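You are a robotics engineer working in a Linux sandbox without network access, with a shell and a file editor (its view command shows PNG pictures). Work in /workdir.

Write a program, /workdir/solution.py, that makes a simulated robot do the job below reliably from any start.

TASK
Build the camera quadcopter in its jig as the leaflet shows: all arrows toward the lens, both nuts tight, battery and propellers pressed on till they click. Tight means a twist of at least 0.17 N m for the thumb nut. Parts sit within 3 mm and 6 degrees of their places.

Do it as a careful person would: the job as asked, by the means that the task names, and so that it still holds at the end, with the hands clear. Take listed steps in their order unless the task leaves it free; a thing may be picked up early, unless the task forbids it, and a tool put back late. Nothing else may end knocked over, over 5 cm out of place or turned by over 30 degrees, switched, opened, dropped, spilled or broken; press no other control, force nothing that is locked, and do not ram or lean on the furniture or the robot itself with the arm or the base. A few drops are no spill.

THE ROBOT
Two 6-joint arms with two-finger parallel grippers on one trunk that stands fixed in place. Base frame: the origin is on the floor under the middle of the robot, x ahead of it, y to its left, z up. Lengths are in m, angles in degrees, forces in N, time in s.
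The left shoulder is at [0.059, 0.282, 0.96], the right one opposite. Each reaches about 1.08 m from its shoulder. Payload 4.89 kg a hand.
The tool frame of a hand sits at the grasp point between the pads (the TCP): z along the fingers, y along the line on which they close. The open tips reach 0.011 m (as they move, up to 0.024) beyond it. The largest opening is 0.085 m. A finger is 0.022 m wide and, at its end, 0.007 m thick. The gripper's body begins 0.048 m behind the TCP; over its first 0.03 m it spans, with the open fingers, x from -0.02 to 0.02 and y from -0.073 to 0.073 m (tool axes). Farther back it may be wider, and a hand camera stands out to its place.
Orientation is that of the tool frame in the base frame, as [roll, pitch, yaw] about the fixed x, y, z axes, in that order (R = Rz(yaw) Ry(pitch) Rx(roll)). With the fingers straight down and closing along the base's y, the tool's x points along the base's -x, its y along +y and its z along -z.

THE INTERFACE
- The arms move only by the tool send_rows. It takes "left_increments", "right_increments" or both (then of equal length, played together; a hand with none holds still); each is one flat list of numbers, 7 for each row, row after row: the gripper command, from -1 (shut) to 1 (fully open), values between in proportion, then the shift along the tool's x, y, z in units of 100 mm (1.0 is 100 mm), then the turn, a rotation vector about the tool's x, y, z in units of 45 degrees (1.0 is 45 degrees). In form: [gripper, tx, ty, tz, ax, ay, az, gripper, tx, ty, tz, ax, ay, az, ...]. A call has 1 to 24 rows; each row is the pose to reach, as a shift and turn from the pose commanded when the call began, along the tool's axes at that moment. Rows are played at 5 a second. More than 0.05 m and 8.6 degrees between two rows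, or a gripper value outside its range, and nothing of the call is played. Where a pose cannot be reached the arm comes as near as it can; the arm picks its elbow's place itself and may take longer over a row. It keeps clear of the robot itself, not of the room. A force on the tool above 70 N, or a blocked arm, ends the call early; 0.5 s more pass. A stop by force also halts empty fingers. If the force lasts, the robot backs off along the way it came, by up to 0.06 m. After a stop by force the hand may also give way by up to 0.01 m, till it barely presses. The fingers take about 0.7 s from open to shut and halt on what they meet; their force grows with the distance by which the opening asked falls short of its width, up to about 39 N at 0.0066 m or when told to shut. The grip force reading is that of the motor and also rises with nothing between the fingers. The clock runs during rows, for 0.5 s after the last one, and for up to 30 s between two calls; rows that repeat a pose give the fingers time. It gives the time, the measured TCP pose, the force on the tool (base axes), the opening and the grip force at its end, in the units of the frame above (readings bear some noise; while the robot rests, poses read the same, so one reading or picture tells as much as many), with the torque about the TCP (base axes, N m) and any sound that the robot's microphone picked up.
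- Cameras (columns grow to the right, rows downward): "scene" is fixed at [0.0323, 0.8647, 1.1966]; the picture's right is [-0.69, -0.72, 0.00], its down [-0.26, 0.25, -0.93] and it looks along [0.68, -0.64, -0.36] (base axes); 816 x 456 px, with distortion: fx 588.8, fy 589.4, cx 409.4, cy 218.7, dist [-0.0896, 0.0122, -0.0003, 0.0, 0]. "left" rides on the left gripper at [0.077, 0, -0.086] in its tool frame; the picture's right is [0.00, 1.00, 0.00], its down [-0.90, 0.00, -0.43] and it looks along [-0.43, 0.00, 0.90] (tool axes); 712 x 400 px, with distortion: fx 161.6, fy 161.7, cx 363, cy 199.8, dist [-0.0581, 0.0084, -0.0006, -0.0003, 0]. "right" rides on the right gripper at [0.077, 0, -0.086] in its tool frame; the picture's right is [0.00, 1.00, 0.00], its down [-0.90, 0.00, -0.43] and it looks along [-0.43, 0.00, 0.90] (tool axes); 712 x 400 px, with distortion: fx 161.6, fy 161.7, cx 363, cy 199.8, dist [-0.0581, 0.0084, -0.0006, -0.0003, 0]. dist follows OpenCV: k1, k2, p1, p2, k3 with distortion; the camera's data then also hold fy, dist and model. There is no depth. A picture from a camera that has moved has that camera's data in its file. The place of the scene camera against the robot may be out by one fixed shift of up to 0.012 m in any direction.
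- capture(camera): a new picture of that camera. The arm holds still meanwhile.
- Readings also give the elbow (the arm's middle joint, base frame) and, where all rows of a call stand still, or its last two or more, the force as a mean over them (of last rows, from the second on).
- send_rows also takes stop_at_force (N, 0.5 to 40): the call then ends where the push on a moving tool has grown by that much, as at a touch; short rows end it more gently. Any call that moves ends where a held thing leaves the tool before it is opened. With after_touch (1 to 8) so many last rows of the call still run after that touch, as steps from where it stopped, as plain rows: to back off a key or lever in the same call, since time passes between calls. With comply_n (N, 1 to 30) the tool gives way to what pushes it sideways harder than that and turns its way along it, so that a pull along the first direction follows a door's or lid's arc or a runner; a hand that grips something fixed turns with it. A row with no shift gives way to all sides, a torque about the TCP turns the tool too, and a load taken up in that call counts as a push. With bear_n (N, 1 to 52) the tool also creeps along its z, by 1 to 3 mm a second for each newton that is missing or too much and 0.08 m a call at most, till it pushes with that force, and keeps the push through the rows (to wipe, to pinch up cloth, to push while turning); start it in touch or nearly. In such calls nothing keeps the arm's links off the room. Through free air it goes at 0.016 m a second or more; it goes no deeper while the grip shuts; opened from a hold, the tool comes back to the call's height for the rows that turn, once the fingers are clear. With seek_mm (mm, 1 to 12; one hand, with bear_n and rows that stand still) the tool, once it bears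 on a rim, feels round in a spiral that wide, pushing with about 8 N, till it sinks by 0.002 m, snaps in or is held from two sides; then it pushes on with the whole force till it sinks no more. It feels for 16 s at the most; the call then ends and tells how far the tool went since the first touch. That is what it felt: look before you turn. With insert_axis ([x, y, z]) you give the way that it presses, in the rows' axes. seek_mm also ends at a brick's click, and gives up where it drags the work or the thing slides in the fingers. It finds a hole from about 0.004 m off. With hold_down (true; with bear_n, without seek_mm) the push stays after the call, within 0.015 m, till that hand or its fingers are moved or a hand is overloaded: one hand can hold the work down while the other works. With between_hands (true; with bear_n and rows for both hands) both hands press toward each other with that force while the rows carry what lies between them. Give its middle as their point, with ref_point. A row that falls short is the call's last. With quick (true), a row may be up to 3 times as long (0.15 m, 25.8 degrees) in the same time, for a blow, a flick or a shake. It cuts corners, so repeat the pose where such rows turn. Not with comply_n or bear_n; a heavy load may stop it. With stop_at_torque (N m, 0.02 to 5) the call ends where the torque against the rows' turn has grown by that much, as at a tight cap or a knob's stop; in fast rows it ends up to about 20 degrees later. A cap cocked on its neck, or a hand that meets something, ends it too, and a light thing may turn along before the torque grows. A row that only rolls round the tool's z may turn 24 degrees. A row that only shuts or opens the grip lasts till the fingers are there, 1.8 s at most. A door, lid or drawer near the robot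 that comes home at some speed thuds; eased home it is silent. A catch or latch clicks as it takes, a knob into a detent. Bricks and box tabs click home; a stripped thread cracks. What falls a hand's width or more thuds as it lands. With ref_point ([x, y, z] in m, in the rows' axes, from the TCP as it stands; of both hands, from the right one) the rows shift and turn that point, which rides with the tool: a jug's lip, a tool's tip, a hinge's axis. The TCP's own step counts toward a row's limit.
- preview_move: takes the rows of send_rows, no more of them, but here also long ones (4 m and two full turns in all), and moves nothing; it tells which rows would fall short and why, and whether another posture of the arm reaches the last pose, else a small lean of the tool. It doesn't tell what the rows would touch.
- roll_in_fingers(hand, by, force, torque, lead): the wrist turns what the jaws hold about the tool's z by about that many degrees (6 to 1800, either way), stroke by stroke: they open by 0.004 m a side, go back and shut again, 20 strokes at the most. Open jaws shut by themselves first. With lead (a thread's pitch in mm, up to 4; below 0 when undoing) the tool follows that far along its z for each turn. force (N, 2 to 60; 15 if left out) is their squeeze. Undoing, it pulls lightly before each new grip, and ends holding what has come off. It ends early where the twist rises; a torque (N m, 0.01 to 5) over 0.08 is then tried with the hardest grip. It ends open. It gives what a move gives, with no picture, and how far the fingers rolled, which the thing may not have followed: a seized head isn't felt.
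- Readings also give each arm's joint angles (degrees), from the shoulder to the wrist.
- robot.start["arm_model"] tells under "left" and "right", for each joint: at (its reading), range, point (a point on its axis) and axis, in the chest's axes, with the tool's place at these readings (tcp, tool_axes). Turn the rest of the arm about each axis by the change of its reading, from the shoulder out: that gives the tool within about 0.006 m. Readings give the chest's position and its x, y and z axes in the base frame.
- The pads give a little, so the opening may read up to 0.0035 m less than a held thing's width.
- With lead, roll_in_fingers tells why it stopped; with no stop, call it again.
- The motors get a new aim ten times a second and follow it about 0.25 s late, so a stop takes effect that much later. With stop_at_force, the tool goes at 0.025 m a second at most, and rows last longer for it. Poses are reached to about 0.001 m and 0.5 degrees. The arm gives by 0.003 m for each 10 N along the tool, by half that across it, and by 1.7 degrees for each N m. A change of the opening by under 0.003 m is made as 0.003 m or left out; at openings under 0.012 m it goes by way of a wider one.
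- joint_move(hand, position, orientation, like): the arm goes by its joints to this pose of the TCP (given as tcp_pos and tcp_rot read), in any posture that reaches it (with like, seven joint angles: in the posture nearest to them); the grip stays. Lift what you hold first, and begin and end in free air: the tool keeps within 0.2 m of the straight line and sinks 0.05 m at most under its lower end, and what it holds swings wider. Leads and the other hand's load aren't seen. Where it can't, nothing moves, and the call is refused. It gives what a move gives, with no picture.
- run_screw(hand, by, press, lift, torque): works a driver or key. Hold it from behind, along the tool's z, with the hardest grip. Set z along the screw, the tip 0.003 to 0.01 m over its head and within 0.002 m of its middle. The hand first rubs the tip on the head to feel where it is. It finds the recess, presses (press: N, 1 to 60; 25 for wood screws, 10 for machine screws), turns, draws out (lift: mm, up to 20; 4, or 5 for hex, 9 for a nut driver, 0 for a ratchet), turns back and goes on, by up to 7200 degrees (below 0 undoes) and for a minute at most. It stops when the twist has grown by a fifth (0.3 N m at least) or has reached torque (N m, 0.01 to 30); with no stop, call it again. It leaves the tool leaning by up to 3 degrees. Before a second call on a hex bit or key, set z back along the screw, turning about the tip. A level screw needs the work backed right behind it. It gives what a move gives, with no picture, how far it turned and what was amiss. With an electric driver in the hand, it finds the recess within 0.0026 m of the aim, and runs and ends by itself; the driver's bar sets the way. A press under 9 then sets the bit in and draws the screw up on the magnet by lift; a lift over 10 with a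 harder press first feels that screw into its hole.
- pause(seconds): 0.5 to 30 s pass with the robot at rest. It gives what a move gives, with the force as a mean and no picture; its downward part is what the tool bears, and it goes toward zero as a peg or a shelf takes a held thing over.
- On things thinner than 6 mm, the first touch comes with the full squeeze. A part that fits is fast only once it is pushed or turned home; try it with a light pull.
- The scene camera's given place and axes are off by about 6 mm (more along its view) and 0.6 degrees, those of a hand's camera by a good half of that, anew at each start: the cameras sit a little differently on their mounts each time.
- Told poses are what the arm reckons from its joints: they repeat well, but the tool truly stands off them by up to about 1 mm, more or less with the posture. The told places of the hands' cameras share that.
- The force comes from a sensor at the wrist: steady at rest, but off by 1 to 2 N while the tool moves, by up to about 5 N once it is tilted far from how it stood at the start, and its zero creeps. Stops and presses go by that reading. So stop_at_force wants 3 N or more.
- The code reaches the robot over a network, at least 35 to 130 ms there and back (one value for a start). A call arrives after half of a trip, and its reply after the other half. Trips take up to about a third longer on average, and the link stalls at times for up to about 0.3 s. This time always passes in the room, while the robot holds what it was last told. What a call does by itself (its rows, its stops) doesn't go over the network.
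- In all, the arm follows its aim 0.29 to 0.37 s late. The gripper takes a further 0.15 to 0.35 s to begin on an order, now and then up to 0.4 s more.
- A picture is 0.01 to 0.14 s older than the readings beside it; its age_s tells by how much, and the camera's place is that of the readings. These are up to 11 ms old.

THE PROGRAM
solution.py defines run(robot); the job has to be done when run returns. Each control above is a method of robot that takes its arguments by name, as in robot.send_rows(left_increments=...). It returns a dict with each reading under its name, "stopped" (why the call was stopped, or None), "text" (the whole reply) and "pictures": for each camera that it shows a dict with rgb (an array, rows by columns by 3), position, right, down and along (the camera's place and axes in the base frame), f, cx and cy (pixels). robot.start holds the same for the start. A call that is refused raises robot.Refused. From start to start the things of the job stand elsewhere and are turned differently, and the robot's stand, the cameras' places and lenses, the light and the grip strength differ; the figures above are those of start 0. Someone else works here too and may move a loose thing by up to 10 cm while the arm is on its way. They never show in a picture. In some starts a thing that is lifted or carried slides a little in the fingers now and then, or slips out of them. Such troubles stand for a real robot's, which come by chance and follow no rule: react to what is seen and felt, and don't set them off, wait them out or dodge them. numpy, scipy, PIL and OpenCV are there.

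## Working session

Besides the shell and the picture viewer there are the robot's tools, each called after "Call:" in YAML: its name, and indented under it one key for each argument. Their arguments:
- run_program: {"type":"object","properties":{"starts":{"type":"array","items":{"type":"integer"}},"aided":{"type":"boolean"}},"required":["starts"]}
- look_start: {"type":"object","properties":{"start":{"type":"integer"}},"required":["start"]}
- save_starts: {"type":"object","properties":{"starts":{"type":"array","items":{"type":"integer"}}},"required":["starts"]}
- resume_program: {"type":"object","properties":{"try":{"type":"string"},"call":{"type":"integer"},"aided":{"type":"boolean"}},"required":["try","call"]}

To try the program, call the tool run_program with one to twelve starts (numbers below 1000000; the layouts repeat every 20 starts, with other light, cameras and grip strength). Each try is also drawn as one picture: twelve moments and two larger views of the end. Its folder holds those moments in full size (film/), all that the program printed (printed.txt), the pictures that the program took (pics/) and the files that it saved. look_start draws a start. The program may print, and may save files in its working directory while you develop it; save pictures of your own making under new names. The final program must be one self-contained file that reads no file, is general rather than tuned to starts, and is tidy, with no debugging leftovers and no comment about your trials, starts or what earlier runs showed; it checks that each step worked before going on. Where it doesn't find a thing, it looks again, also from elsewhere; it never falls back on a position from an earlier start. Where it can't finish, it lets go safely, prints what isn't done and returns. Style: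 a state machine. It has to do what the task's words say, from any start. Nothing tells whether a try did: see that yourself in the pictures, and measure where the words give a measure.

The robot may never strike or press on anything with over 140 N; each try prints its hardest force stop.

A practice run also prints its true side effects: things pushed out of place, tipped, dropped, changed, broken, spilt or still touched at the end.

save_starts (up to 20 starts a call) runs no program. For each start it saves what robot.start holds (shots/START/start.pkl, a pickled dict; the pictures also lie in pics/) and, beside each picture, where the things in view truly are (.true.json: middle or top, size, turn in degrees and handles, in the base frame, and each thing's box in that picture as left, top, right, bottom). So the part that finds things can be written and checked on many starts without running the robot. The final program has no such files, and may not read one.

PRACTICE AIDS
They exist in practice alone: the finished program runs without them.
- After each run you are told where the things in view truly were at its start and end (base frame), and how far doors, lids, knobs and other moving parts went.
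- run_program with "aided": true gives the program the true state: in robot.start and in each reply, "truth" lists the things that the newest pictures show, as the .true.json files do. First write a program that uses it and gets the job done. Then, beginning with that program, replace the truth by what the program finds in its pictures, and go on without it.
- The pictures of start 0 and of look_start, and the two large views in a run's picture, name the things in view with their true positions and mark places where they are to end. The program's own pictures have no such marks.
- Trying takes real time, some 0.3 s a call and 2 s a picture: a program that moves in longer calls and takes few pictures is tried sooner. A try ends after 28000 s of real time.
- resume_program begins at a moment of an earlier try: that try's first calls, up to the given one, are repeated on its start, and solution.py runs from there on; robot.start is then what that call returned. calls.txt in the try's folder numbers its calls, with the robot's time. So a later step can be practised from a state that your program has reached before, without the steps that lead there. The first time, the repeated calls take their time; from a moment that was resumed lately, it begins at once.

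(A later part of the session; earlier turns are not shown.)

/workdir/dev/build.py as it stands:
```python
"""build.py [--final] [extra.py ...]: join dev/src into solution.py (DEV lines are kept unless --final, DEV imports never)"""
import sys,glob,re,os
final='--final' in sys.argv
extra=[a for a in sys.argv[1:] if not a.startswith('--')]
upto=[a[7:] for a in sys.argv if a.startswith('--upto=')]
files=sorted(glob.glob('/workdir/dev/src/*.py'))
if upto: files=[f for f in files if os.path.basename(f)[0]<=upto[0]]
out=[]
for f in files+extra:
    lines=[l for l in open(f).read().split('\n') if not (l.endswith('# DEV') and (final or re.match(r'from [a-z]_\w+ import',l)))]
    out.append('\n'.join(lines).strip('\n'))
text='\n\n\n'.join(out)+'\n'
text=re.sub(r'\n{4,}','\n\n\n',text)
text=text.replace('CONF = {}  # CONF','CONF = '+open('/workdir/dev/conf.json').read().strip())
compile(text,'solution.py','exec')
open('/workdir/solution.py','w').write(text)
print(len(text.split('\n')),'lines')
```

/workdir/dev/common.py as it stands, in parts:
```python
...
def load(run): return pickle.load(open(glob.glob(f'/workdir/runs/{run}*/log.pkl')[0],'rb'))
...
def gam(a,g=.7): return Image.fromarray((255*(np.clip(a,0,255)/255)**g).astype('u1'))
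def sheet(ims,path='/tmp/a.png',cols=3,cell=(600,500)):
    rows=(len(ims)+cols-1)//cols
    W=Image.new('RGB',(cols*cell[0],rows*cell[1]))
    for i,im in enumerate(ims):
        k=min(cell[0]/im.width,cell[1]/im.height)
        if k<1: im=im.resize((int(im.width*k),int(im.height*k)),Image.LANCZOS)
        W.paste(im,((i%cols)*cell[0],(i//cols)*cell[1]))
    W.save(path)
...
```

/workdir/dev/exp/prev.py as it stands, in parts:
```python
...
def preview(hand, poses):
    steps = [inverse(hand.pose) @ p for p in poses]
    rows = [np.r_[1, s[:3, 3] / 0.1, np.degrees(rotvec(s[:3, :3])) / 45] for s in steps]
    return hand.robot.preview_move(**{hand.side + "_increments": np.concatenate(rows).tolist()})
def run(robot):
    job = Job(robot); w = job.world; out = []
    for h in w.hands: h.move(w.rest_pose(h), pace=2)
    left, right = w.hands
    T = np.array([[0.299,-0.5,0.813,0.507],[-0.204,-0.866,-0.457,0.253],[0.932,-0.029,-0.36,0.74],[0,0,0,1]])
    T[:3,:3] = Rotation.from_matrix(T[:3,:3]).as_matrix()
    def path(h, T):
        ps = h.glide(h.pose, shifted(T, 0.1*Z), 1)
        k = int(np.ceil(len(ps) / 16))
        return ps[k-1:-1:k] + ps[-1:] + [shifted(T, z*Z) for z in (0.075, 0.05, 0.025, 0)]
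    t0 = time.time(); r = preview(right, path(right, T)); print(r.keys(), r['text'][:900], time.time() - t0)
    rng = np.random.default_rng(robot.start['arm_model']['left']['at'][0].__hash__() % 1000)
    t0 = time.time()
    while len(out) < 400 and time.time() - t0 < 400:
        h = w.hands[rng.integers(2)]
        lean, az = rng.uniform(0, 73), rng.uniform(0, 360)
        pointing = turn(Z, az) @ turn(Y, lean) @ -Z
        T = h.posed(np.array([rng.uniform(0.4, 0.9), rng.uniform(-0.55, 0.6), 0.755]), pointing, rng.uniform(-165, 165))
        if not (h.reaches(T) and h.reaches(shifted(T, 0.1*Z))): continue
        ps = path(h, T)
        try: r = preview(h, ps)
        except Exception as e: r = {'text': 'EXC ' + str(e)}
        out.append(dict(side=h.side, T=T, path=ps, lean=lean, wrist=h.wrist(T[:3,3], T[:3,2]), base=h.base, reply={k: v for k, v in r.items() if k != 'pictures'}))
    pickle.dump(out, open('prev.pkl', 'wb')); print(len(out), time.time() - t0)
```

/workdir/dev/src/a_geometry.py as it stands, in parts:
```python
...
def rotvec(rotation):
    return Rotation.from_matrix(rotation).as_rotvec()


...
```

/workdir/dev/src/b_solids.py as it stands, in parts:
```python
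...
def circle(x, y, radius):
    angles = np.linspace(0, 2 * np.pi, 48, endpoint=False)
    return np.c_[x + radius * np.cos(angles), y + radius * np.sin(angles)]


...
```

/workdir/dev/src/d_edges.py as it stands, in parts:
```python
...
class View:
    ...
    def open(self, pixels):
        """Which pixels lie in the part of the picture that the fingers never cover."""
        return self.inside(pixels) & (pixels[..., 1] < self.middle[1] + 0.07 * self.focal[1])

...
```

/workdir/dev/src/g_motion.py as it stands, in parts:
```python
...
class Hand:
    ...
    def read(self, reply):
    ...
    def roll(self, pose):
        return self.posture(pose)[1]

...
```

```bash
cd /workdir && python - <<'E'
import pickle, numpy as np, re, collections
np.set_printoptions(precision=2, suppress=True, linewidth=200)
R=pickle.load(open('runs/034_start190/prev.pkl','rb'))
print(collections.Counter(re.sub(r'[-\d.]+','',r['reply']['text'])[:70] if 'short' not in r['reply']['text'][:40] else re.sub(r'.*\(row \d+: ','',r['reply']['text']).split(';')[0] for r in R))
print(R[0]['reply'])
for r in R:
    t=r['reply']['text']
    if '(row' in t:
        c,link,lat,slack=r['wrist']
        print(r['side'], r['T'][:3,3], 'pt',r['T'][:3,2], 'lean',round(r['lean']), 'wrist',c, 'link',link, 'slack %.2f'%slack, len(r['path']), re.sub(r'.*\(row','',t)[:110].replace(' (1 is at the shoulder)',''))
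E
```

```text
Counter({'every row is in reach': 344, 'joint 6 at its end (1 is at the shoulder)': 51, "the arm would meet the robot's body": 3, 'joint 3 at its end (1 is at the shoulder)': 1, 'joint 4 at its end (1 is at the shoulder)': 1})
{'stopped': None, 'text': 'every row is in reach', 'every row is in reach': ''}
right [0.75 0.17 0.76] pt [ 0.65 -0.53 -0.55] lean 57 wrist [0.6  0.3  0.89] link [0.7  0.7  0.15] slack 0.02 19  15: joint 3 at its end; short by 0.03 m and 325.0 degrees; another posture of the arm 
left [0.69 0.52 0.76] pt [ 0.64  0.48 -0.61] lean 53 wrist [0.53 0.4  0.9 ] link [0.62 0.16 0.77] slack 0.40 17  13: joint 6 at its end; short by 0.002 m and 23.0 degrees; another posture of the arm 
right [ 0.71 -0.12  0.76] pt [ 0.09  0.06 -0.99] lean 6 wrist [ 0.69 -0.14  1.  ] link [0.97 0.22 0.1 ] slack 0.24 17  12: joint 6 at its end; short by 0.01 m and 62.0 degrees; another posture of the arm r
left [ 0.79 -0.3   0.76] pt [ 0.25 -0.62 -0.74] lean 42 wrist [ 0.73 -0.15  0.93] link [ 0.69 -0.42  0.59] slack 0.03 16  8: joint 6 at its end; short by 0.017 m and 64.0 degrees; another posture of the arm r
left [0.42 0.   0.76] pt [-0.79 -0.33 -0.52] lean 59 wrist [0.61 0.08 0.88] link [ 0.6  -0.21 -0.77] slack 0.25 18  14: joint 6 at its end; short by 0.008 m and 59.0 degrees; another posture of the arm 
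left [ 0.48 -0.49  0.76] pt [-0.08 -0.53 -0.84] lean 33 wrist [ 0.5  -0.36  0.96] link [ 0.56 -0.72  0.4 ] slack 0.02 15  9: joint 6 at its end; short by 0.026 m and 87.0 degrees; another posture of the arm r
left [0.75 0.05 0.76] pt [-0.45 -0.25 -0.86] lean 31 wrist [0.86 0.11 0.96] link [ 0.89 -0.2  -0.41] slack 0.06 18  14: joint 6 at its end; short by 0.009 m and 65.0 degrees; another posture of the arm 
left [ 0.44 -0.49  0.76] pt [-0.55 -0.75 -0.37] lean 68 wrist [ 0.57 -0.31  0.84] link [ 0.64 -0.66  0.4 ] slack 0.01 16  9: joint 6 at its end; short by 0.019 m and 68.0 degrees; another posture of the arm r
right [ 0.65 -0.07  0.76] pt [ 0.33  0.71 -0.62] lean 52 wrist [ 0.57 -0.24  0.9 ] link [0.85 0.07 0.53] slack 0.36 18  13: joint 6 at its end; short by 0.007 m and 43.0 degrees; another posture of the arm 
right [0.68 0.08 0.76] pt [ 0.92 -0.03 -0.39] lean 67 wrist [0.46 0.09 0.85] link [0.38 0.32 0.87] slack 0.20 16  9: joint 6 at its end; short by 0.012 m and 54.0 degrees; another posture of the arm r
left [ 0.51 -0.29  0.76] pt [-0.09 -0.45 -0.89] lean 27 wrist [ 0.53 -0.18  0.97] link [ 0.72 -0.65  0.25] slack 0.16 20  13: joint 6 at its end; short by 0.013 m and 73.0 degrees; another posture of the arm 
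left [0.44 0.4  0.76] pt [ 0.44 -0.17 -0.88] lean 28 wrist [0.33 0.45 0.97] link [0.79 0.55 0.29] slack 0.67 11  9: the arm would meet the robot's body; short by 0.016 m and 0.0 degrees; no clear posture reaches the last p
right [ 0.57 -0.12  0.76] pt [-0.57  0.38 -0.73] lean 43 wrist [ 0.71 -0.22  0.93] link [ 0.81  0.09 -0.58] slack 0.23 19  13: joint 6 at its end; short by 0.005 m and 43.0 degrees; another posture of the arm 
right [ 0.55 -0.38  0.76] pt [-0.07 -0.92 -0.38] lean 68 wrist [ 0.57 -0.16  0.85] link [ 0.77  0.19 -0.61] slack 0.34 14  9: the arm would meet the robot's body; short by 0.024 m and 6.0 degrees; no clear posture reaches the last p
right [ 0.5  -0.31  0.76] pt [ 0.65  0.29 -0.71] lean 45 wrist [ 0.35 -0.38  0.93] link [ 0.76 -0.26  0.6 ] slack 0.62 18  13: joint 6 at its end; short by 0.003 m and 28.0 degrees; another posture of the arm 
left [ 0.69 -0.11  0.76] pt [ 0.21  0.39 -0.9 ] lean 26 wrist [ 0.64 -0.2   0.97] link [ 0.79 -0.61 -0.08] slack 0.08 16  8: joint 6 at its end; short by 0.014 m and 68.0 degrees; another posture of the arm r
left [0.61 0.14 0.76] pt [-0.08 -0.2  -0.98] lean 12 wrist [0.63 0.19 0.99] link [ 0.98 -0.17 -0.04] slack 0.31 17  12: joint 6 at its end; short by 0.007 m and 50.0 degrees; another posture of the arm 
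left [ 0.89 -0.14  0.76] pt [ 0.76 -0.43 -0.48] lean 61 wrist [ 0.7  -0.04  0.87] link [ 0.43 -0.21  0.88] slack 0.07 19  13: joint 6 at its end; short by 0.012 m and 65.0 degrees; another posture of the arm 
right [ 0.44 -0.14  0.76] pt [-0.1  -0.04 -0.99] lean 6 wrist [ 0.46 -0.13  1.  ] link [ 0.94  0.33 -0.11] slack 0.44 18  12: joint 6 at its end; short by 0.007 m and 55.0 degrees; another posture of the arm 
left [ 0.63 -0.28  0.76] pt [ 0.45 -0.47 -0.76] lean 40 wrist [ 0.52 -0.17  0.94] link [ 0.57 -0.51  0.65] slack 0.15 19  13: joint 6 at its end; short by 0.016 m and 81.0 degrees; another posture of the arm 
left [ 0.44 -0.11  0.76] pt [ 0.43  0.51 -0.75] lean 42 wrist [ 0.33 -0.23  0.94] link [ 0.54 -0.81 -0.24] slack 0.22 20  13: joint 6 at its end; short by 0.011 m and 81.0 degrees; another posture of the arm 
right [0.52 0.25 0.76] pt [ 0.    0.34 -0.94] lean 20 wrist [0.51 0.16 0.98] link [0.73 0.65 0.24] slack 0.19 15  8: joint 6 at its end; short by 0.018 m and 73.0 degrees; another posture of the arm r
left [ 0.7  -0.21  0.76] pt [ 0.84  0.07 -0.53] lean 58 wrist [ 0.5  -0.23  0.88] link [ 0.49 -0.51  0.71] slack 0.10 16  9: joint 6 at its end; short by 0.016 m and 65.0 degrees; another posture of the arm r
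right [ 0.47 -0.08  0.76] pt [ 0.02 -0.05 -1.  ] lean 3 wrist [ 0.46 -0.07  1.  ] link [ 0.9   0.44 -0.01] slack 0.40 20  12: joint 6 at its end; short by 0.007 m and 55.0 degrees; another posture of the arm 
left [ 0.68 -0.16  0.76] pt [ 0.29  0.02 -0.96] lean 17 wrist [ 0.61 -0.17  0.99] link [ 0.78 -0.59  0.22] slack 0.12 19  13: joint 6 at its end; short by 0.013 m and 74.0 degrees; another posture of the arm 
left [0.77 0.07 0.76] pt [-0.01 -0.07 -1.  ] lean 4 wrist [0.77 0.09 1.  ] link [ 0.96 -0.26  0.01] slack 0.14 19  13: joint 6 at its end; short by 0.008 m and 53.0 degrees; another posture of the arm 
right [ 0.73 -0.1   0.76] pt [ 0.69  0.34 -0.64] lean 50 wrist [ 0.56 -0.19  0.91] link [0.64 0.13 0.76] slack 0.33 18  12: joint 6 at its end; short by 0.008 m and 48.0 degrees; another posture of the arm 
right [0.48 0.18 0.76] pt [-0.2  -0.54 -0.82] lean 35 wrist [0.53 0.31 0.95] link [ 0.55  0.62 -0.55] slack 0.04 20  14: joint 6 at its end; short by 0.014 m and 92.0 degrees; another posture of the arm 
left [0.78 0.03 0.76] pt [ 0.09  0.77 -0.63] lean 51 wrist [ 0.76 -0.15  0.91] link [ 0.77 -0.46 -0.45] slack 0.01 18  13: joint 6 at its end; short by 0.011 m and 71.0 degrees; another posture of the arm 
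right [ 0.44 -0.27  0.76] pt [-0.76 -0.41 -0.5 ] lean 60 wrist [ 0.62 -0.17  0.88] link [ 0.51  0.1  -0.85] slack 0.27 18  13: joint 6 at its end; short by 0.007 m and 69.0 degrees; another posture of the arm 
right [ 0.74 -0.1   0.76] pt [ 0.4   0.74 -0.54] lean 58 wrist [ 0.64 -0.28  0.88] link [0.79 0.01 0.61] slack 0.30 18  13: joint 6 at its end; short by 0.007 m and 41.0 degrees; another posture of the arm 
left [ 0.44 -0.33  0.76] pt [ 0.26 -0.2  -0.95] lean 19 wrist [ 0.37 -0.29  0.98] link [ 0.53 -0.79  0.31] slack 0.15 16  9: joint 6 at its end; short by 0.021 m and 81.0 degrees; another posture of the arm r
right [ 0.76 -0.11  0.76] pt [ 0.46  0.82 -0.33] lean 71 wrist [ 0.65 -0.31  0.84] link [ 0.61 -0.02  0.79] slack 0.26 15  10: joint 6 at its end; short by 0.008 m and 35.0 degrees; another posture of the arm 
left [0.59 0.07 0.76] pt [ 0.38  0.84 -0.39] lean 67 wrist [ 0.5  -0.13  0.85] link [ 0.64 -0.54 -0.55] slack 0.20 18  13: joint 6 at its end; short by 0.008 m and 54.0 degrees; no clear posture reaches th
left [ 0.47 -0.2   0.76] pt [ 0.38  0.23 -0.9 ] lean 26 wrist [ 0.37 -0.26  0.97] link [ 0.58 -0.82  0.03] slack 0.18 17  8: joint 6 at its end; short by 0.016 m and 76.0 degrees; another posture of the arm r
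left [ 0.8  -0.16  0.76] pt [ 0.11 -0.63 -0.77] lean 39 wrist [ 0.78 -0.01  0.94] link [ 0.86 -0.34  0.39] slack 0.08 20  13: joint 6 at its end; short by 0.01 m and 54.0 degrees; another posture of the arm r
left [0.69 0.29 0.76] pt [-0.18  0.49 -0.85] lean 31 wrist [0.73 0.18 0.96] link [ 0.95 -0.15 -0.29] slack 0.21 17  13: joint 6 at its end; short by 0.006 m and 50.0 degrees; another posture of the arm 
left [ 0.58 -0.44  0.76] pt [ 0.43 -0.82 -0.36] lean 69 wrist [ 0.47 -0.24  0.84] link [ 0.25 -0.28  0.93] slack 0.06 20  14: joint 6 at its end; short by 0.017 m and 82.0 degrees; another posture of the arm 
right [ 0.7  -0.04  0.76] pt [ 0.15 -0.56 -0.81] lean 36 wrist [0.66 0.09 0.95] link [ 0.85  0.5  -0.19] slack 0.13 18  13: joint 6 at its end; short by 0.011 m and 70.0 degrees; another posture of the arm 
left [0.51 0.48 0.76] pt [-0.05  0.95 -0.31] lean 72 wrist [0.52 0.25 0.83] link [ 0.93 -0.07 -0.36] slack 0.43 18  13: the arm would meet the robot's body; short by 0.019 m and 17.0 degrees; no clear posture reaches the last
right [0.51 0.13 0.76] pt [-0.01  0.55 -0.84] lean 33 wrist [ 0.51 -0.01  0.96] link [0.83 0.47 0.3 ] slack 0.31 19  12: joint 6 at its end; short by 0.012 m and 65.0 degrees; another posture of the arm 
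left [ 0.69 -0.21  0.76] pt [ 0.55 -0.71 -0.43] lean 65 wrist [ 0.56 -0.04  0.86] link [ 0.39 -0.24  0.89] slack 0.17 18  13: joint 6 at its end; short by 0.014 m and 70.0 degrees; another posture of the arm 
right [ 0.53 -0.42  0.76] pt [ 0.11 -0.61 -0.79] lean 38 wrist [ 0.5  -0.27  0.95] link [0.99 0.04 0.11] slack 0.47 17  12: joint 6 at its end; short by 0.004 m and 34.0 degrees; another posture of the arm 
left [0.49 0.02 0.76] pt [-0.81  0.18 -0.57] lean 56 wrist [ 0.68 -0.03  0.89] link [ 0.52 -0.25 -0.82] slack 0.12 19  13: joint 6 at its end; short by 0.011 m and 78.0 degrees; another posture of the arm 
left [ 0.55 -0.27  0.76] pt [ 0.8   0.5  -0.33] lean 71 wrist [ 0.35 -0.4   0.83] link [ 0.47 -0.86 -0.18] slack 0.05 17  9: joint 6 at its end; short by 0.016 m and 69.0 degrees; no clear posture reaches the
right [ 0.68 -0.25  0.76] pt [-0.57 -0.22 -0.79] lean 37 wrist [ 0.82 -0.19  0.95] link [ 0.8  0.1 -0.6] slack 0.12 19  13: joint 6 at its end; short by 0.005 m and 50.0 degrees; another posture of the arm 
right [0.46 0.25 0.76] pt [-0.35  0.45 -0.82] lean 34 wrist [0.55 0.14 0.95] link [0.78 0.63 0.01] slack 0.18 17  13: joint 6 at its end; short by 0.017 m and 85.0 degrees; another posture of the arm 
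right [ 0.73 -0.47  0.76] pt [-0.27 -0.1  -0.96] lean 17 wrist [ 0.8  -0.45  0.99] link [ 0.95 -0.21 -0.25] slack 0.19 18  13: joint 6 at its end; short by 0.003 m and 29.0 degrees; another posture of the arm 
left [0.5  0.5  0.76] pt [ 0.71  0.6  -0.38] lean 68 wrist [0.33 0.36 0.85] link [0.39 0.11 0.91] slack 0.53 16  15: joint 4 at its end; short by 0.009 m and 0.0 degrees; another posture of the arm r
right [ 0.88 -0.27  0.76] pt [-0.17  0.3  -0.94] lean 20 wrist [ 0.93 -0.34  0.98] link [ 0.98 -0.06 -0.2 ] slack 0.06 19  14: joint 6 at its end; short by 0.005 m and 36.0 degrees; another posture of the arm 
left [ 0.41 -0.16  0.76] pt [-0.41  0.55 -0.73] lean 44 wrist [ 0.51 -0.29  0.93] link [ 0.48 -0.54 -0.69] slack 0.05 20  14: joint 6 at its end; short by 0.015 m and 100.0 degrees; another posture of the arm
right [0.46 0.07 0.76] pt [-0.94  0.11 -0.31] lean 72 wrist [0.69 0.04 0.83] link [ 0.33  0.16 -0.93] slack 0.09 15  9: joint 6 at its end; short by 0.014 m and 72.0 degrees; another posture of the arm r
left [ 0.56 -0.06  0.76] pt [ 0.03  0.02 -1.  ] lean 2 wrist [ 0.55 -0.06  1.  ] link [ 0.84 -0.55  0.02] slack 0.24 20  12: joint 6 at its end; short by 0.011 m and 68.0 degrees; another posture of the arm 
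right [ 0.62 -0.07  0.76] pt [ 0.16 -0.18 -0.97] lean 14 wrist [ 0.58 -0.03  0.99] link [0.9  0.42 0.07] slack 0.28 19  12: joint 6 at its end; short by 0.009 m and 62.0 degrees; another posture of the arm 
left [ 0.73 -0.17  0.76] pt [ 0.35  0.23 -0.91] lean 25 wrist [ 0.65 -0.23  0.97] link [ 0.77 -0.62  0.14] slack 0.05 20  13: joint 6 at its end; short by 0.013 m and 76.0 degrees; another posture of the arm 
right [0.5  0.32 0.76] pt [-0.01  0.03 -1.  ] lean 2 wrist [0.5  0.31 1.  ] link [0.64 0.76 0.01] slack 0.08 17  8: joint 6 at its end; short by 0.019 m and 80.0 degrees; another posture of the arm r
```

```bash
cd /workdir && python - <<'E'
s=open('dev/exp/prev.py').read()
s=s.replace('''    rows = [np.r_[1, s[:3, 3] / 0.1, np.degrees(rotvec(s[:3, :3])) / 45] for s in steps]
''','''    rows, last = [], np.zeros(3)
    for s in steps:
        v = np.degrees(rotvec(s[:3, :3])); n = np.linalg.norm(v) + 1e-9
        last = min((v, v * (1 - 360 / n)), key=lambda u: np.linalg.norm(u - last))
        rows.append(np.r_[1, s[:3, 3] / 0.1, last / 45])
''')
s=s.replace("len(out) < 400 and time.time() - t0 < 400","len(out) < 1500 and time.time() - t0 < 420").replace("rng.uniform(0, 73), rng","73 * rng.uniform(0, 1) ** 0.4, rng").replace("rng.uniform(0.4, 0.9)","0.4 + 0.55 * rng.uniform(0, 1) ** 1.5")
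s=s.replace("lean=lean,","lean=lean, roll=h.roll(T), outward=h.outward, offset=h.offset,")
open('dev/exp/prev.py','w').write(s)
E
python dev/build.py dev/exp/prev.py
```

```text
2626 lines
```

Call:
run_program:
  starts: [190,183]

```text
start 190: the program ran to its end; ended at 114 s after 1503 calls; force stops 0; side effects: none; picture: runs/035_start190/film.png
truly, at the start (base frame, m): motor arm middle [0.521, 0.035, 0.762], turned 12.0 degrees; motor arm middle [0.547, 0.287, 0.762], turned 28.0 degrees; motor arm middle [0.529, 0.412, 0.762], turned 7.0 degrees; motor arm middle [0.65, 0.486, 0.762], turned 75.0 degrees; clamp plate middle [0.737, -0.273, 0.752], turned 18.0 degrees; speed controller middle [0.567, -0.366, 0.744], turned -32.0 degrees; flight controller middle [0.889, -0.179, 0.744], turned -69.0 degrees; flight camera middle [0.547, 0.195, 0.751], turned -169.0 degrees; spacer sleeve middle [0.561, -0.35, 0.762], turned 22.0 degrees; spacer sleeve middle [0.626, -0.053, 0.753], turned -84.0 degrees; top deck middle [0.726, -0.162, 0.758], turned -90.0 degrees; green propeller middle [0.764, 0.534, 0.746], turned 107.0 degrees; orange propeller middle [0.689, 0.209, 0.748], turned -164.0 degrees; green propeller middle [0.797, 0.349, 0.749], turned 10.0 degrees; orange propeller middle [0.727, -0.024, 0.749], turned 107.0 degrees; thumb nut middle [0.502, -0.047, 0.747], turned 142.0 degrees
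truly, at the end (base frame, m): motor arm middle [0.521, 0.035, 0.762], turned 12.0 degrees; motor arm middle [0.547, 0.287, 0.762], turned 28.0 degrees; motor arm middle [0.529, 0.412, 0.762], turned 7.0 degrees; motor arm middle [0.65, 0.486, 0.762], turned 75.0 degrees; clamp plate middle [0.737, -0.273, 0.752], turned 18.0 degrees; speed controller middle [0.567, -0.366, 0.744], turned -32.0 degrees; flight controller middle [0.889, -0.179, 0.744], turned -69.0 degrees; flight camera middle [0.547, 0.195, 0.751], turned -169.0 degrees; spacer sleeve middle [0.561, -0.35, 0.762], turned 22.0 degrees; spacer sleeve middle [0.626, -0.053, 0.753], turned -84.0 degrees; top deck middle [0.726, -0.162, 0.758], turned -90.0 degrees; green propeller middle [0.764, 0.534, 0.746], turned 107.0 degrees; orange propeller middle [0.689, 0.209, 0.748], turned -164.0 degrees; orange propeller middle [0.727, -0.024, 0.749], turned 107.0 degrees; thumb nut middle [0.502, -0.047, 0.747], turned 142.0 degrees; thumb nut middle [0.596, -0.278, 0.747], turned -68.0 degrees
dict_keys(['stopped', 'text', 'right hand would fall short', 'pictures']) right hand would fall short: row 16, 17, 18, 19, 20 (row 16: the arm would meet the other arm; short by 0.055 m and 12.0 degrees; no clear posture reaches the last pose from here; it does with the tool turned by [2.0, 11.0, -10.0] degrees about the base axes) 0.27290773391723633
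1500 250.99880003929138

start 183: the program ran to its end; ended at 144 s after 1503 calls; force stops 0; side effects: none; picture: runs/035_start183/film.png
truly, at the start (base frame, m): motor arm middle [0.477, 0.213, 0.762], turned -159.0 degrees; motor arm middle [0.552, 0.305, 0.762], turned 18.0 degrees; motor arm middle [0.523, 0.376, 0.762], turned -6.0 degrees; motor arm middle [0.506, 0.526, 0.762], turned 64.0 degrees; clamp plate middle [0.462, 0.09, 0.757], turned 7.0 degrees; speed controller middle [0.726, -0.267, 0.744], turned 163.0 degrees; flight controller middle [0.466, 0.008, 0.744], turned -143.0 degrees; flight camera middle [0.588, -0.202, 0.751], turned 148.0 degrees; spacer sleeve middle [0.804, 0.068, 0.753], turned 165.0 degrees; spacer sleeve middle [0.416, -0.079, 0.753], turned -32.0 degrees; top deck middle [0.688, -0.133, 0.758], turned -85.0 degrees; green propeller middle [0.743, 0.485, 0.746], turned 119.0 degrees; orange propeller middle [0.59, 0.481, 0.746], turned -73.0 degrees; green propeller middle [0.685, 0.227, 0.746], turned 13.0 degrees; orange propeller middle [0.785, 0.249, 0.746], turned -87.0 degrees; thumb nut middle [0.64, -0.303, 0.747], turned 149.0 degrees
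truly, at the end (base frame, m): motor arm middle [0.477, 0.213, 0.762], turned -159.0 degrees; motor arm middle [0.552, 0.305, 0.762], turned 18.0 degrees; motor arm middle [0.523, 0.376, 0.762], turned -6.0 degrees; motor arm middle [0.506, 0.526, 0.762], turned 64.0 degrees; clamp plate middle [0.462, 0.09, 0.757], turned 7.0 degrees; speed controller middle [0.726, -0.267, 0.744], turned 163.0 degrees; flight controller middle [0.466, 0.008, 0.744], turned -143.0 degrees; flight camera middle [0.588, -0.202, 0.751], turned 148.0 degrees; spacer sleeve middle [0.804, 0.068, 0.753], turned 165.0 degrees; spacer sleeve middle [0.416, -0.079, 0.753], turned -32.0 degrees; top deck middle [0.688, -0.133, 0.758], turned -85.0 degrees; green propeller middle [0.743, 0.485, 0.746], turned 119.0 degrees; orange propeller middle [0.59, 0.481, 0.746], turned -73.0 degrees; green propeller middle [0.685, 0.227, 0.746], turned 13.0 degrees; orange propeller middle [0.785, 0.249, 0.746], turned -87.0 degrees; thumb nut middle [0.64, -0.303, 0.747], turned 149.0 degrees
dict_keys(['stopped', 'text', 'right hand would fall short', 'pictures']) right hand would fall short: row 16, 17, 18, 19, 20 (row 16: the arm would meet the robot's body; short by 0.045 m and 10.0 degrees; no clear posture reaches the last pose from here; it does with the tool turned by [2.0, 11.0, -10.0] degrees about the base axes) 0.3505992889404297
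1500 264.1064898967743
```

```bash
cd /workdir && cat > /tmp/an.py <<'E'
import pickle, numpy as np, re, collections
import matplotlib; matplotlib.use('Agg'); import matplotlib.pyplot as plt
np.set_printoptions(precision=2, suppress=True, linewidth=200)
R=sum((pickle.load(open(f'runs/035_start{s}/prev.pkl','rb')) for s in (190,183)),[])
def why(r):
    t=r['reply']['text']
    return 'ok' if '(row' not in t else re.sub(r'.*\(row \d+: ','',t).split(';')[0][:28]
print(collections.Counter(map(why,R)))
fig,ax=plt.subplots(2,3,figsize=(16,10))
for k,col in zip(sorted(set(map(why,R)),key=lambda k:k!='ok'),['0.8','r','b','g','m','c','k','y']):
    S=[r for r in R if why(r)==k]
    o=np.array([r['outward'] for r in S]); c=np.array([r['wrist'][0]-r['base'] for r in S]); link=np.array([r['wrist'][1] for r in S]); lat=np.array([r['wrist'][2] for r in S])
    pt=np.array([r['T'][:3,2] for r in S]); roll=np.array([r['roll'] for r in S]); lean=np.array([r['lean'] for r in S]); sl=np.array([r['wrist'][3] for r in S])
    side=(pt*lat).sum(1)*o
    ax[0,0].scatter(c[:,0],c[:,1]*o,c=col,s=10,label=k); ax[0,0].set_title('wrist x, y*outward')
    ax[0,1].scatter(side,roll*o,c=col,s=10); ax[0,1].set_title('pointing.lateral*o, roll*o')
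    ax[0,2].scatter(side,link[:,2],c=col,s=10); ax[0,2].set_title('side, link z')
    ax[1,0].scatter(np.hypot(c[:,0],c[:,1]),link[:,2],c=col,s=10); ax[1,0].set_title('dist, link z')
    ax[1,1].scatter(lean,sl,c=col,s=10); ax[1,1].set_title('lean, slack')
    ax[1,2].scatter(np.hypot(c[:,0],c[:,1]),roll*o,c=col,s=10); ax[1,2].set_title('dist, roll')
ax[0,0].legend(); plt.tight_layout(); plt.savefig('/tmp/a.png',dpi=80)
E
python /tmp/an.py
```

```text
Traceback (most recent call last):
  File "/tmp/an.py", line 2, in <module>
    import matplotlib; matplotlib.use('Agg'); import matplotlib.pyplot as plt
    ^^^^^^^^^^^^^^^^^
ModuleNotFoundError: No module named 'matplotlib'
```

```bash
cd /workdir && cat > /tmp/an.py <<'E'
import pickle, numpy as np, re, collections, cv2
np.set_printoptions(precision=2, suppress=True, linewidth=200)
R=sum((pickle.load(open(f'runs/035_start{s}/prev.pkl','rb')) for s in (190,183)),[])
def why(r):
    t=r['reply']['text']
    return 'ok' if '(row' not in t else re.sub(r'.*\(row \d+: ','',t).split(';')[0][:28]
W=np.array(list(map(why,R))); print(collections.Counter(W))
o=np.array([r['outward'] for r in R]); c=np.array([r['wrist'][0]-r['base'] for r in R]); link=np.array([r['wrist'][1] for r in R]); lat=np.array([r['wrist'][2] for r in R])
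pt=np.array([r['T'][:3,2] for r in R]); roll=np.array([r['roll'] for r in R]); lean=np.array([r['lean'] for r in R]); sl=np.array([r['wrist'][3] for r in R])
side=(pt*lat).sum(1)*o; dist=np.hypot(c[:,0],c[:,1])
if __name__=='__main__':
  img=np.full((900,1500,3),255,np.uint8)
  keys=sorted(set(W),key=lambda k:(k!='ok',k)); cols=[(200,200,200),(0,0,255),(255,0,0),(0,160,0),(255,0,255),(200,200,0),(0,0,0),(0,200,255)]
  for n,(t,x,y) in enumerate([('wrist x, y*o',c[:,0],c[:,1]*o),('side, roll*o',side,roll*o),('side, linkz',side,link[:,2]),('dist, linkz',dist,link[:,2]),('lean, slack',lean,sl),('dist, roll*o',dist,roll*o)]):
    x0,y0=500*(n%3),450*(n//3)
    for k,col in zip(keys,cols):
        for a,b in zip(x[W==k],y[W==k]): cv2.circle(img,(int(x0+20+460*(a-x.min())/np.ptp(x)),int(y0+430-400*(b-y.min())/np.ptp(y))),2 if k=='ok' else 3,col,-1)
    cv2.putText(img,f'{t}  x {x.min():.2f}..{x.max():.2f} y {y.min():.2f}..{y.max():.2f}',(x0+10,y0+18),0,0.5,(0,0,0)); cv2.rectangle(img,(x0,y0),(x0+499,y0+449),(0,0,0))
  print(list(zip(keys,'grey red blue green magenta cyan black orange'.split())))
  cv2.imwrite('/tmp/a.png',img)
E
python /tmp/an.py
```

```text
Counter({np.str_('ok'): 2897, np.str_('the arm would meet the robot'): 94, np.str_('the arm would meet the other'): 7, np.str_('joint 4 at its end (1 is at '): 2})
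[(np.str_('ok'), 'grey'), (np.str_('joint 4 at its end (1 is at '), 'red'), (np.str_('the arm would meet the other'), 'blue'), (np.str_('the arm would meet the robot'), 'green')]
```

View /tmp/a.png

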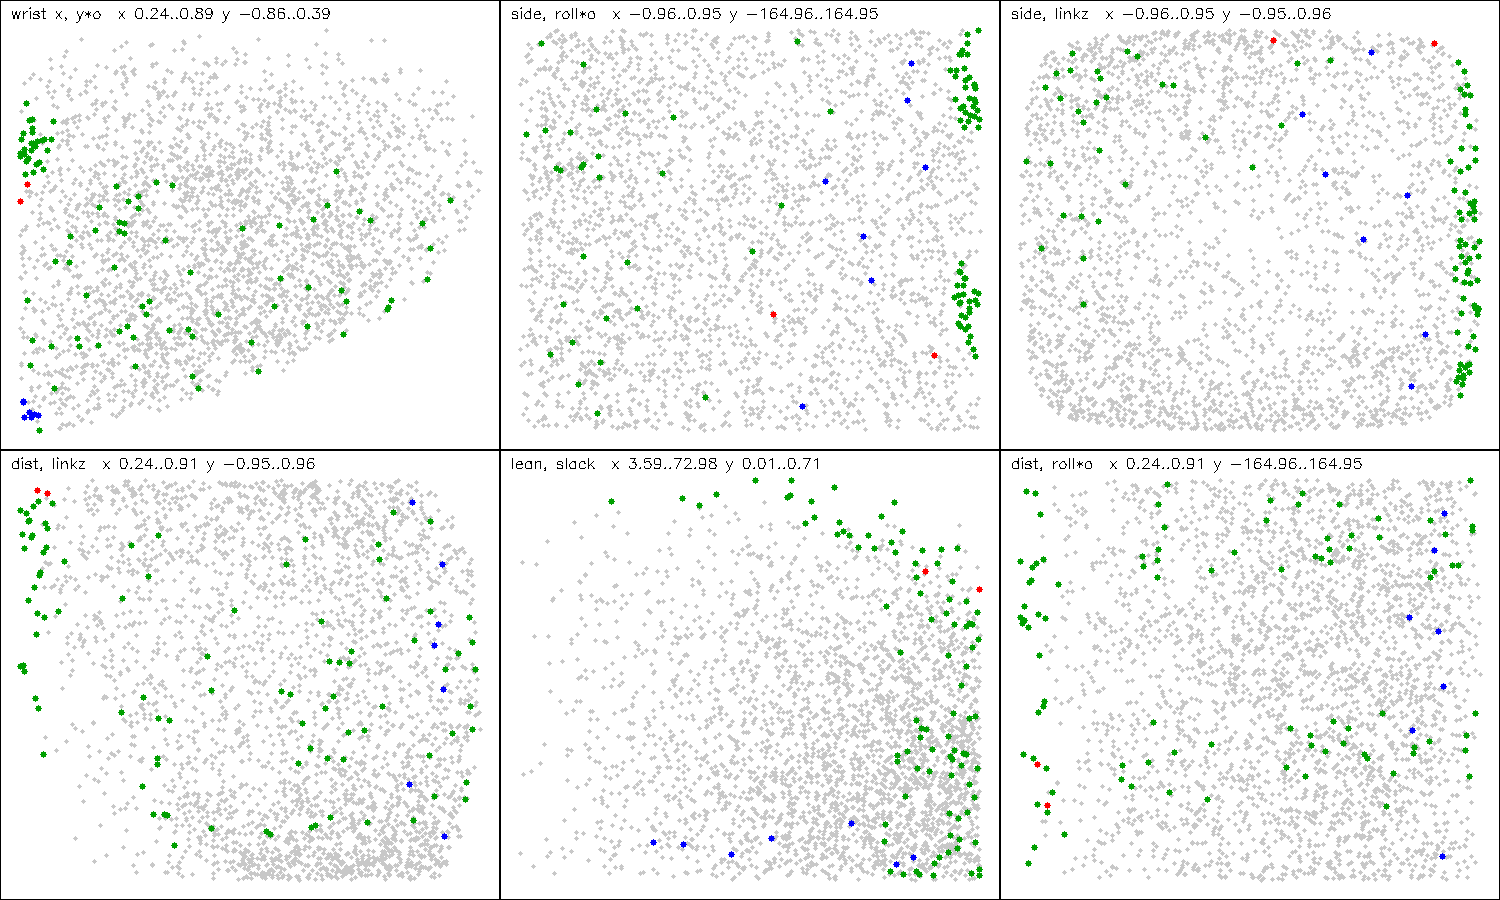

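```bash
cd /workdir && cat > /tmp/an2.py <<'E'
exec(open('/tmp/an.py').read().split("if __name__")[0])
bad=W!='ok'
print(R[0]['base'], R[0]['offset'], R[0]['side'], R[-1]['base'], R[-1]['offset'], R[-1]['side'])
print('side min', np.sort(side[bad&(side>0.7)&(dist>0.36)&(c[:,0]>0.3)])[:8])
print('dist max', np.sort(dist[bad&(dist<0.45)&(side<0.8)])[-8:])
m=bad&(dist>0.45)&(side<0.8)
for i in np.flatnonzero(m): print(W[i], c[i]*[1,o[i],1], R[i]['T'][:3,3], side[i].round(2), len(R[i]['path']), R[i]['reply']['text'][:60])
m=(~bad)&(c[:,0]<0.36)&(c[:,1]*o<-0.68)
print(np.c_[c[m,0],(c[:,1]*o)[m]].T)
E
python /tmp/an2.py; grep -n "reaches\|posture(" dev/src/*.py | cut -c1-150
```

```text
Counter({np.str_('ok'): 2897, np.str_('the arm would meet the robot'): 94, np.str_('the arm would meet the other'): 7, np.str_('joint 4 at its end (1 is at '): 2})
[0.06 0.42 0.96] -0.13407267999999997 left [ 0.06 -0.42  0.96] 0.13404036 right
side min [0.83 0.85 0.85 0.85 0.86 0.86 0.87 0.87]
dist max [0.28 0.28 0.28 0.28 0.28 0.29 0.3  0.31]
the arm would meet the other [ 0.27 -0.82 -0.01] [ 0.43 -0.49  0.76] 0.22 16 left hand would fall short: row 13, 14, 15, 16 (row 13: the 
the arm would meet the other [ 0.25 -0.82  0.01] [0.4  0.35 0.76] 0.47 15 right hand would fall short: row 11, 12, 13, 14, 15 (row 11:
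the arm would meet the other [ 0.26 -0.81  0.02] [ 0.42 -0.41  0.76] 0.31 18 left hand would fall short: row 14, 15, 16, 17, 18 (row 14: 
the arm would meet the other [ 0.25 -0.78 -0.09] [0.49 0.46 0.76] 0.51 16 right hand would fall short: row 12, 13, 14, 15, 16 (row 12:
the arm would meet the other [ 0.25 -0.81 -0.02] [0.47 0.34 0.76] 0.65 16 right hand would fall short: row 12, 13, 14, 15, 16 (row 12:
the arm would meet the other [ 0.26 -0.82 -0.09] [ 0.4  -0.21  0.76] 0.67 18 left hand would fall short: row 17, 18 (row 17: the arm woul
the arm would meet the other [ 0.25 -0.77 -0.06] [0.42 0.2  0.76] 0.73 18 right hand would fall short: row 15, 16, 17, 18 (row 15: the
[[ 0.31  0.31  0.32  0.35  0.3   0.33  0.29  0.35  0.28  0.3   0.35  0.32  0.32  0.34  0.34  0.3   0.34  0.32  0.3   0.3   0.34  0.31  0.35  0.34  0.28  0.28  0.27  0.35  0.27  0.31  0.36  0.33
   0.29  0.26  0.26  0.34  0.3   0.27  0.27  0.33  0.34  0.3   0.27  0.33  0.3   0.29  0.25  0.31  0.35  0.3   0.33  0.35  0.26  0.28  0.3   0.32  0.26  0.28  0.31  0.27  0.3   0.24  0.3   0.3
   0.26  0.3   0.3   0.3   0.28  0.35  0.31  0.27  0.31  0.27  0.32  0.35  0.3 ]
 [-0.74 -0.84 -0.85 -0.78 -0.86 -0.83 -0.78 -0.8  -0.69 -0.84 -0.79 -0.79 -0.82 -0.75 -0.8  -0.69 -0.74 -0.72 -0.81 -0.78 -0.7  -0.76 -0.79 -0.84 -0.69 -0.75 -0.69 -0.74 -0.77 -0.77 -0.71 -0.68
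  -0.81 -0.73 -0.76 -0.77 -0.86 -0.73 -0.73 -0.7  -0.81 -0.72 -0.68 -0.83 -0.79 -0.75 -0.78 -0.73 -0.69 -0.68 -0.68 -0.76 -0.74 -0.68 -0.84 -0.76 -0.8  -0.78 -0.7  -0.79 -0.77 -0.7  -0.73 -0.8
  -0.77 -0.7  -0.73 -0.73 -0.72 -0.73 -0.85 -0.84 -0.76 -0.76 -0.79 -0.75 -0.75]]
dev/src/d_edges.py:230:def fit(model, pose, views, reaches, spread, screens=(), stride=1):
dev/src/d_edges.py:237:    for reach in reaches:
dev/src/e_search.py:162:def refine(thing, views, others, table, reaches=(9, 7, 5, 3, 2), stride=2):
dev/src/e_search.py:165:    pose, outlines = fit(model, guess, views, reaches, (10 * MM, 15), screens, stride)
dev/src/e_search.py:168:    trials = ([(level, reaches[-2:], 0.88 if propped else 0.7) for level in levelled(model, thing.pose, table)]
dev/src/e_search.py:169:              or [(level, reaches, 1.0) for level in levelled(model, guess, table)])
dev/src/e_search.py:170:    for level, reaches, share in trials:
dev/src/e_search.py:171:        pose, outlines = fit(model, level, views, reaches, ((0.01, 0.01, 1e-5), (0.01, 0.01, 15)), screens, stride)
dev/src/g_motion.py:69:    def posture(self, pose):
dev/src/g_motion.py:82:        return self.posture(pose)[1]
dev/src/g_motion.py:84:    def reaches(self, pose, spare=5 * MM):
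dev/src/g_motion.py:85:        return self.posture(pose)[0] > spare
dev/src/g_motion.py:184:        self.move(next((goal for goal in goals if self.reaches(goal, 0)), goals[-1]))
dev/src/h_world.py:91:                if not hand.reaches(pose, 0) or self.clearance(hand, pose, cloud, self.BERTH) < need:
dev/src/h_world.py:114:            if hand.reaches(drawn):
dev/src/h_world.py:131:            if hand.reaches(tool, 8 * MM) and self.clearance(hand, tool, cloud, 0.013) > 0.012:
dev/src/i_plan.py:172:        """Every hand and grip that reaches one of the (pose, cost) pairs, the cheapest first."""
dev/src/i_plan.py:177:            slack, roll = hand.posture(tools)
dev/src/i_plan.py:178:            slack = np.minimum(slack, hand.posture(frame(origin=rise * Z) @ tools)[0])
dev/src/j_look.py:67:            if hand.reaches(shifted(tool, 0.07 * Z)):
dev/src/j_look.py:264:            pose = next((pose for pose in poses if hand.reaches(pose) and world.clearance(hand, pose, cloud, 6 * MM) > 4 * MM), 
```

```bash
cd /workdir && sed -n 1,30p dev/t_plan.py; sed -n 1,80p dev/t_fuzz.py; cat > /tmp/an3.py <<'E'
import pickle, glob, numpy as np
np.set_printoptions(precision=2, suppress=True, linewidth=200)
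rows=[]
for f in sorted(glob.glob('runs/0[23]*/log.pkl')):
    try: R=pickle.load(open(f,'rb'))
    except Exception as e: continue
    for r in R:
        if 'tool' not in r: continue
        T=r['tool']; c=T[:3,3]-0.245*T[:3,2]
        d=min(np.hypot(c[0]-0.06,c[1]-s*0.42) for s in (1,-1))
        rows.append((d,c[0],f,r['tag'],r['side']))
    del R
d=np.array([r[0] for r in rows]); x=np.array([r[1] for r in rows])
print(len(d), [(t,int((d<t).sum())) for t in (0.3,0.32,0.34,0.36,0.38,0.4)], [(t,int((x<t).sum())) for t in (0.32,0.34,0.36,0.38,0.39,0.4)])
for r in sorted(rows)[:14]: print(round(r[0],3), round(r[1],3), *r[2:])
E
python /tmp/an3.py
```

```text
"""offline planner test on the detected layouts"""
import sys; sys.path[:0]=['/workdir/dev']
from common import *
from i_plan import *
from fake import Fake
K={k.name:k for k in TRAYS+PARTS}
def mkworld(l):
    r=Fake(l,[]); w=World([Hand(r,s,Ear()) for s in('left','right')])
    F=pickle.load(open(f'/workdir/dev/found/{l}.pkl','rb'))
    w.jig=Thing(JIG,F[0][1]); w.fixtures=[Thing(LEAFLET,F[1][1])]+[Thing(K[n].model,T,K[n]) for n,T,q in F[2:5]]
    w.loose=[Thing(K[n].model,T,K[n]) for n,T,q in F[5:]]
    w.rim=ConvexHull(np.array([apply(w.jig.pose,(x,y,0))[:2] for x in(-.3,.24) for y in(-.58,.58)])).equations
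    return w
if __name__=='__main__':
  for l in map(int,sys.argv[1:]):
    w=mkworld(l); P=Planner(w); txt=''; t=time.time(); worst=0
    for st in P.steps:
        for k in range(8):
            t1=time.time(); m=P.move_for(st); worst=max(worst,time.time()-t1)
            if not m:
                txt+=f' {st.kind.name[:3]}:NONE'; p=next((p for p in w.loose if p.kind is st.kind),None) or Thing(st.kind.model,np.eye(4),st.kind)
                if p in w.loose: w.loose.remove(p)
                p.pose=w.jig.pose@st.seat if not st.carrier else st.carrier.part.pose@st.seat; st.part=p; w.seated.append(p); break
            pitch=f'p{m.taking.grip.pitch}' if m.taking.grip.pitch else ''
            t0=tilt(m.part.pose); m.part.pose=m.leaving.pose
            if not m.step:
                R=m.leaving.pose[:3,:3]; R=align(R@m.part.model.settled(-R[2]),-Z)@R
                m.part.pose=shifted(lying(m.part.model,R),np.r_[m.part.centre[:2],w.table])
                if t0>25 or tilt(m.leaving.pose)>1: pitch=f'T{t0:.0f}>{tilt(m.leaving.pose):.0f}>{tilt(R):.0f}'
            if m.step:
"""planning loop offline: from a checkpoint (path) or a layout with random drops: t_fuzz.py ck.pkl | layout seed0 seed1"""
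import sys; sys.path[:0]=['/workdir/dev']
from t_plan import *
def from_ck(path):
    ck=pickle.load(open(path,'rb')); w=mkworld(int(path.split('start')[1].split('/')[0])%20)
    un=lambda L:[Thing(K[n].model if n in K else LEAFLET,T,K.get(n)) for n,T,q in L]
    w.jig,w.rim,w.fixtures,w.seated,w.loose=Thing(JIG,ck['jig']),ck['rim'],un(ck['fixtures']),un(ck['seated']),un(ck['loose'])
    P=Planner(w)
    for s,i in zip(P.steps,ck['steps']): s.part=None if i is None else w.seated[i]
    return w,P
def drop(w,part,a,b,rng):
    others=w.things(part)
    for _ in range(200):
        d=unit(rng.normal(size=3)) if rng.random()<.6 else -Z
        R=turn(Z,rng.uniform(0,360))@align(part.model.settled(d) if d[2]>-1 else -Z,-Z)
        c=a+(b-a)*rng.random()+rng.normal(size=3)*.02
        T=shifted(lying(part.model,R),np.r_[c[:2],w.table])
        for lift in (0,6*MM):
            t=Thing(part.model,shifted(T,lift*Z+.2*MM*Z),part.kind)
            if lift and not w.on_jig(t): continue
            if inset(w.rim,t.centre)>.01 and all(o.model.nearest(apply(inverse(o.pose),t.skin),MM)>0 for o in neighbours(t,others)):
                part.pose=min((shifted(T,lift*Z)@e for e in part.kind.ends),key=tilt); return True
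def play(w,P,rng=None,p=0):
    txt='';eff=0;worst=0;bad=False
    while P.due():
        eff+=1; t1=time.time(); m=P.next_move(); worst=max(worst,time.time()-t1)
        if not m or eff>45:
            txt+=f" {P.due()[0].kind.name[:3]}:{'LOOP' if m else 'NONE'}"; bad=True; break
        if m.taking is not m.leaving and (m.part,m.hand) not in P.seen: P.seen.add((m.part,m.hand)); txt+='.'; continue
        P.seen.clear(); t0=tilt(m.part.pose); name=m.part.kind.name[:3]
        if rng and rng.random()<p and drop(w,m.part,m.part.centre,apply(m.leaving.pose,m.part.model.centre),rng):
            txt+=f" !{name}{tilt(m.part.pose):.0f}{'J' if w.on_jig(m.part) else ''}"; continue
        m.part.pose=m.leaving.pose
        if m.step: w.loose.remove(m.part); w.seated.append(m.part); m.step.part=m.part; eff=0; continue
        R=m.leaving.pose[:3,:3]; R=align(R@m.part.model.settled(-R[2]),-Z)@R
        m.part.pose=shifted(lying(m.part.model,R),np.r_[m.part.centre[:2],w.table])
        m.part.pose=min((m.part.pose@e for e in m.part.kind.ends),key=tilt)
        txt+=f' [{name}'+(f'T{t0:.0f}>{tilt(m.part.pose):.0f}' if t0>25 or tilt(m.part.pose)>1 else '')+']'
    return bad,worst,re.sub(r'\.{1,}',lambda x:'' ,txt),max(map(len,re.findall(r'\.+',txt)),default=0)
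import re
if __name__=='__main__':
    if sys.argv[1].endswith('pkl'): print(play(*from_ck(sys.argv[1])))
    else:
        for seed in range(int(sys.argv[1]),int(sys.argv[2])):
            w=mkworld(seed%20); P=Planner(w); t=time.time(); bad,worst,txt,_=play(w,P,np.random.default_rng(seed),.2)
            print(seed,'BAD' if bad else 'ok',f'{time.time()-t:.0f}s/{worst:.0f}',txt,flush=True)
            if bad:
                pack=lambda L:[(t.kind.name if t.kind else 'leaflet',t.pose,t.quality) for t in L]
                import os; os.makedirs(f'/tmp/fz/start{seed}',exist_ok=True)
                pickle.dump(dict(jig=w.jig.pose,rim=w.rim,fixtures=pack(w.fixtures),seated=pack(w.seated),loose=pack(w.loose),steps=[w.seated.index(s.part) if s.part else None for s in P.steps]),open(f'/tmp/fz/start{seed}/ck.pkl','wb'))
7539 [(0.3, 1), (0.32, 1), (0.34, 1), (0.36, 1), (0.38, 3), (0.4, 9)] [(0.32, 1), (0.34, 1), (0.36, 1), (0.38, 1), (0.39, 1), (0.4, 2)]
0.254 0.308 runs/033_start190/log.pkl ['set_down', 'flight controller'] right
0.36 0.42 runs/027_start182/log.pkl ['inspect', 'motor arm'] left
0.373 0.431 runs/024_start162/log.pkl ['inspect', 'motor arm'] left
0.38 0.44 runs/033_start195/log.pkl ['inspect', 'motor arm'] left
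0.383 0.415 runs/033_start189/log.pkl ['set_down', 'orange propeller'] right
0.389 0.449 runs/021_start149/log.pkl ['take', 'battery'] right
0.39 0.449 runs/021_start149/log.pkl ['take', 'battery'] right
0.391 0.451 runs/033_start189/log.pkl ['take', 'battery'] right
0.395 0.429 runs/020_start137/log.pkl ['inspect', 'clamp plate'] right
0.409 0.467 runs/020_start137/log.pkl ['inspect', 'motor arm'] left
0.412 0.462 runs/027_start183/log.pkl ['inspect', 'motor arm'] left
0.412 0.464 runs/027_start183/log.pkl ['inspect', 'motor arm'] left
0.412 0.469 runs/021_start149/log.pkl ['recover', 'battery'] right
0.413 0.466 runs/021_start149/log.pkl ['recover', 'battery'] right
```

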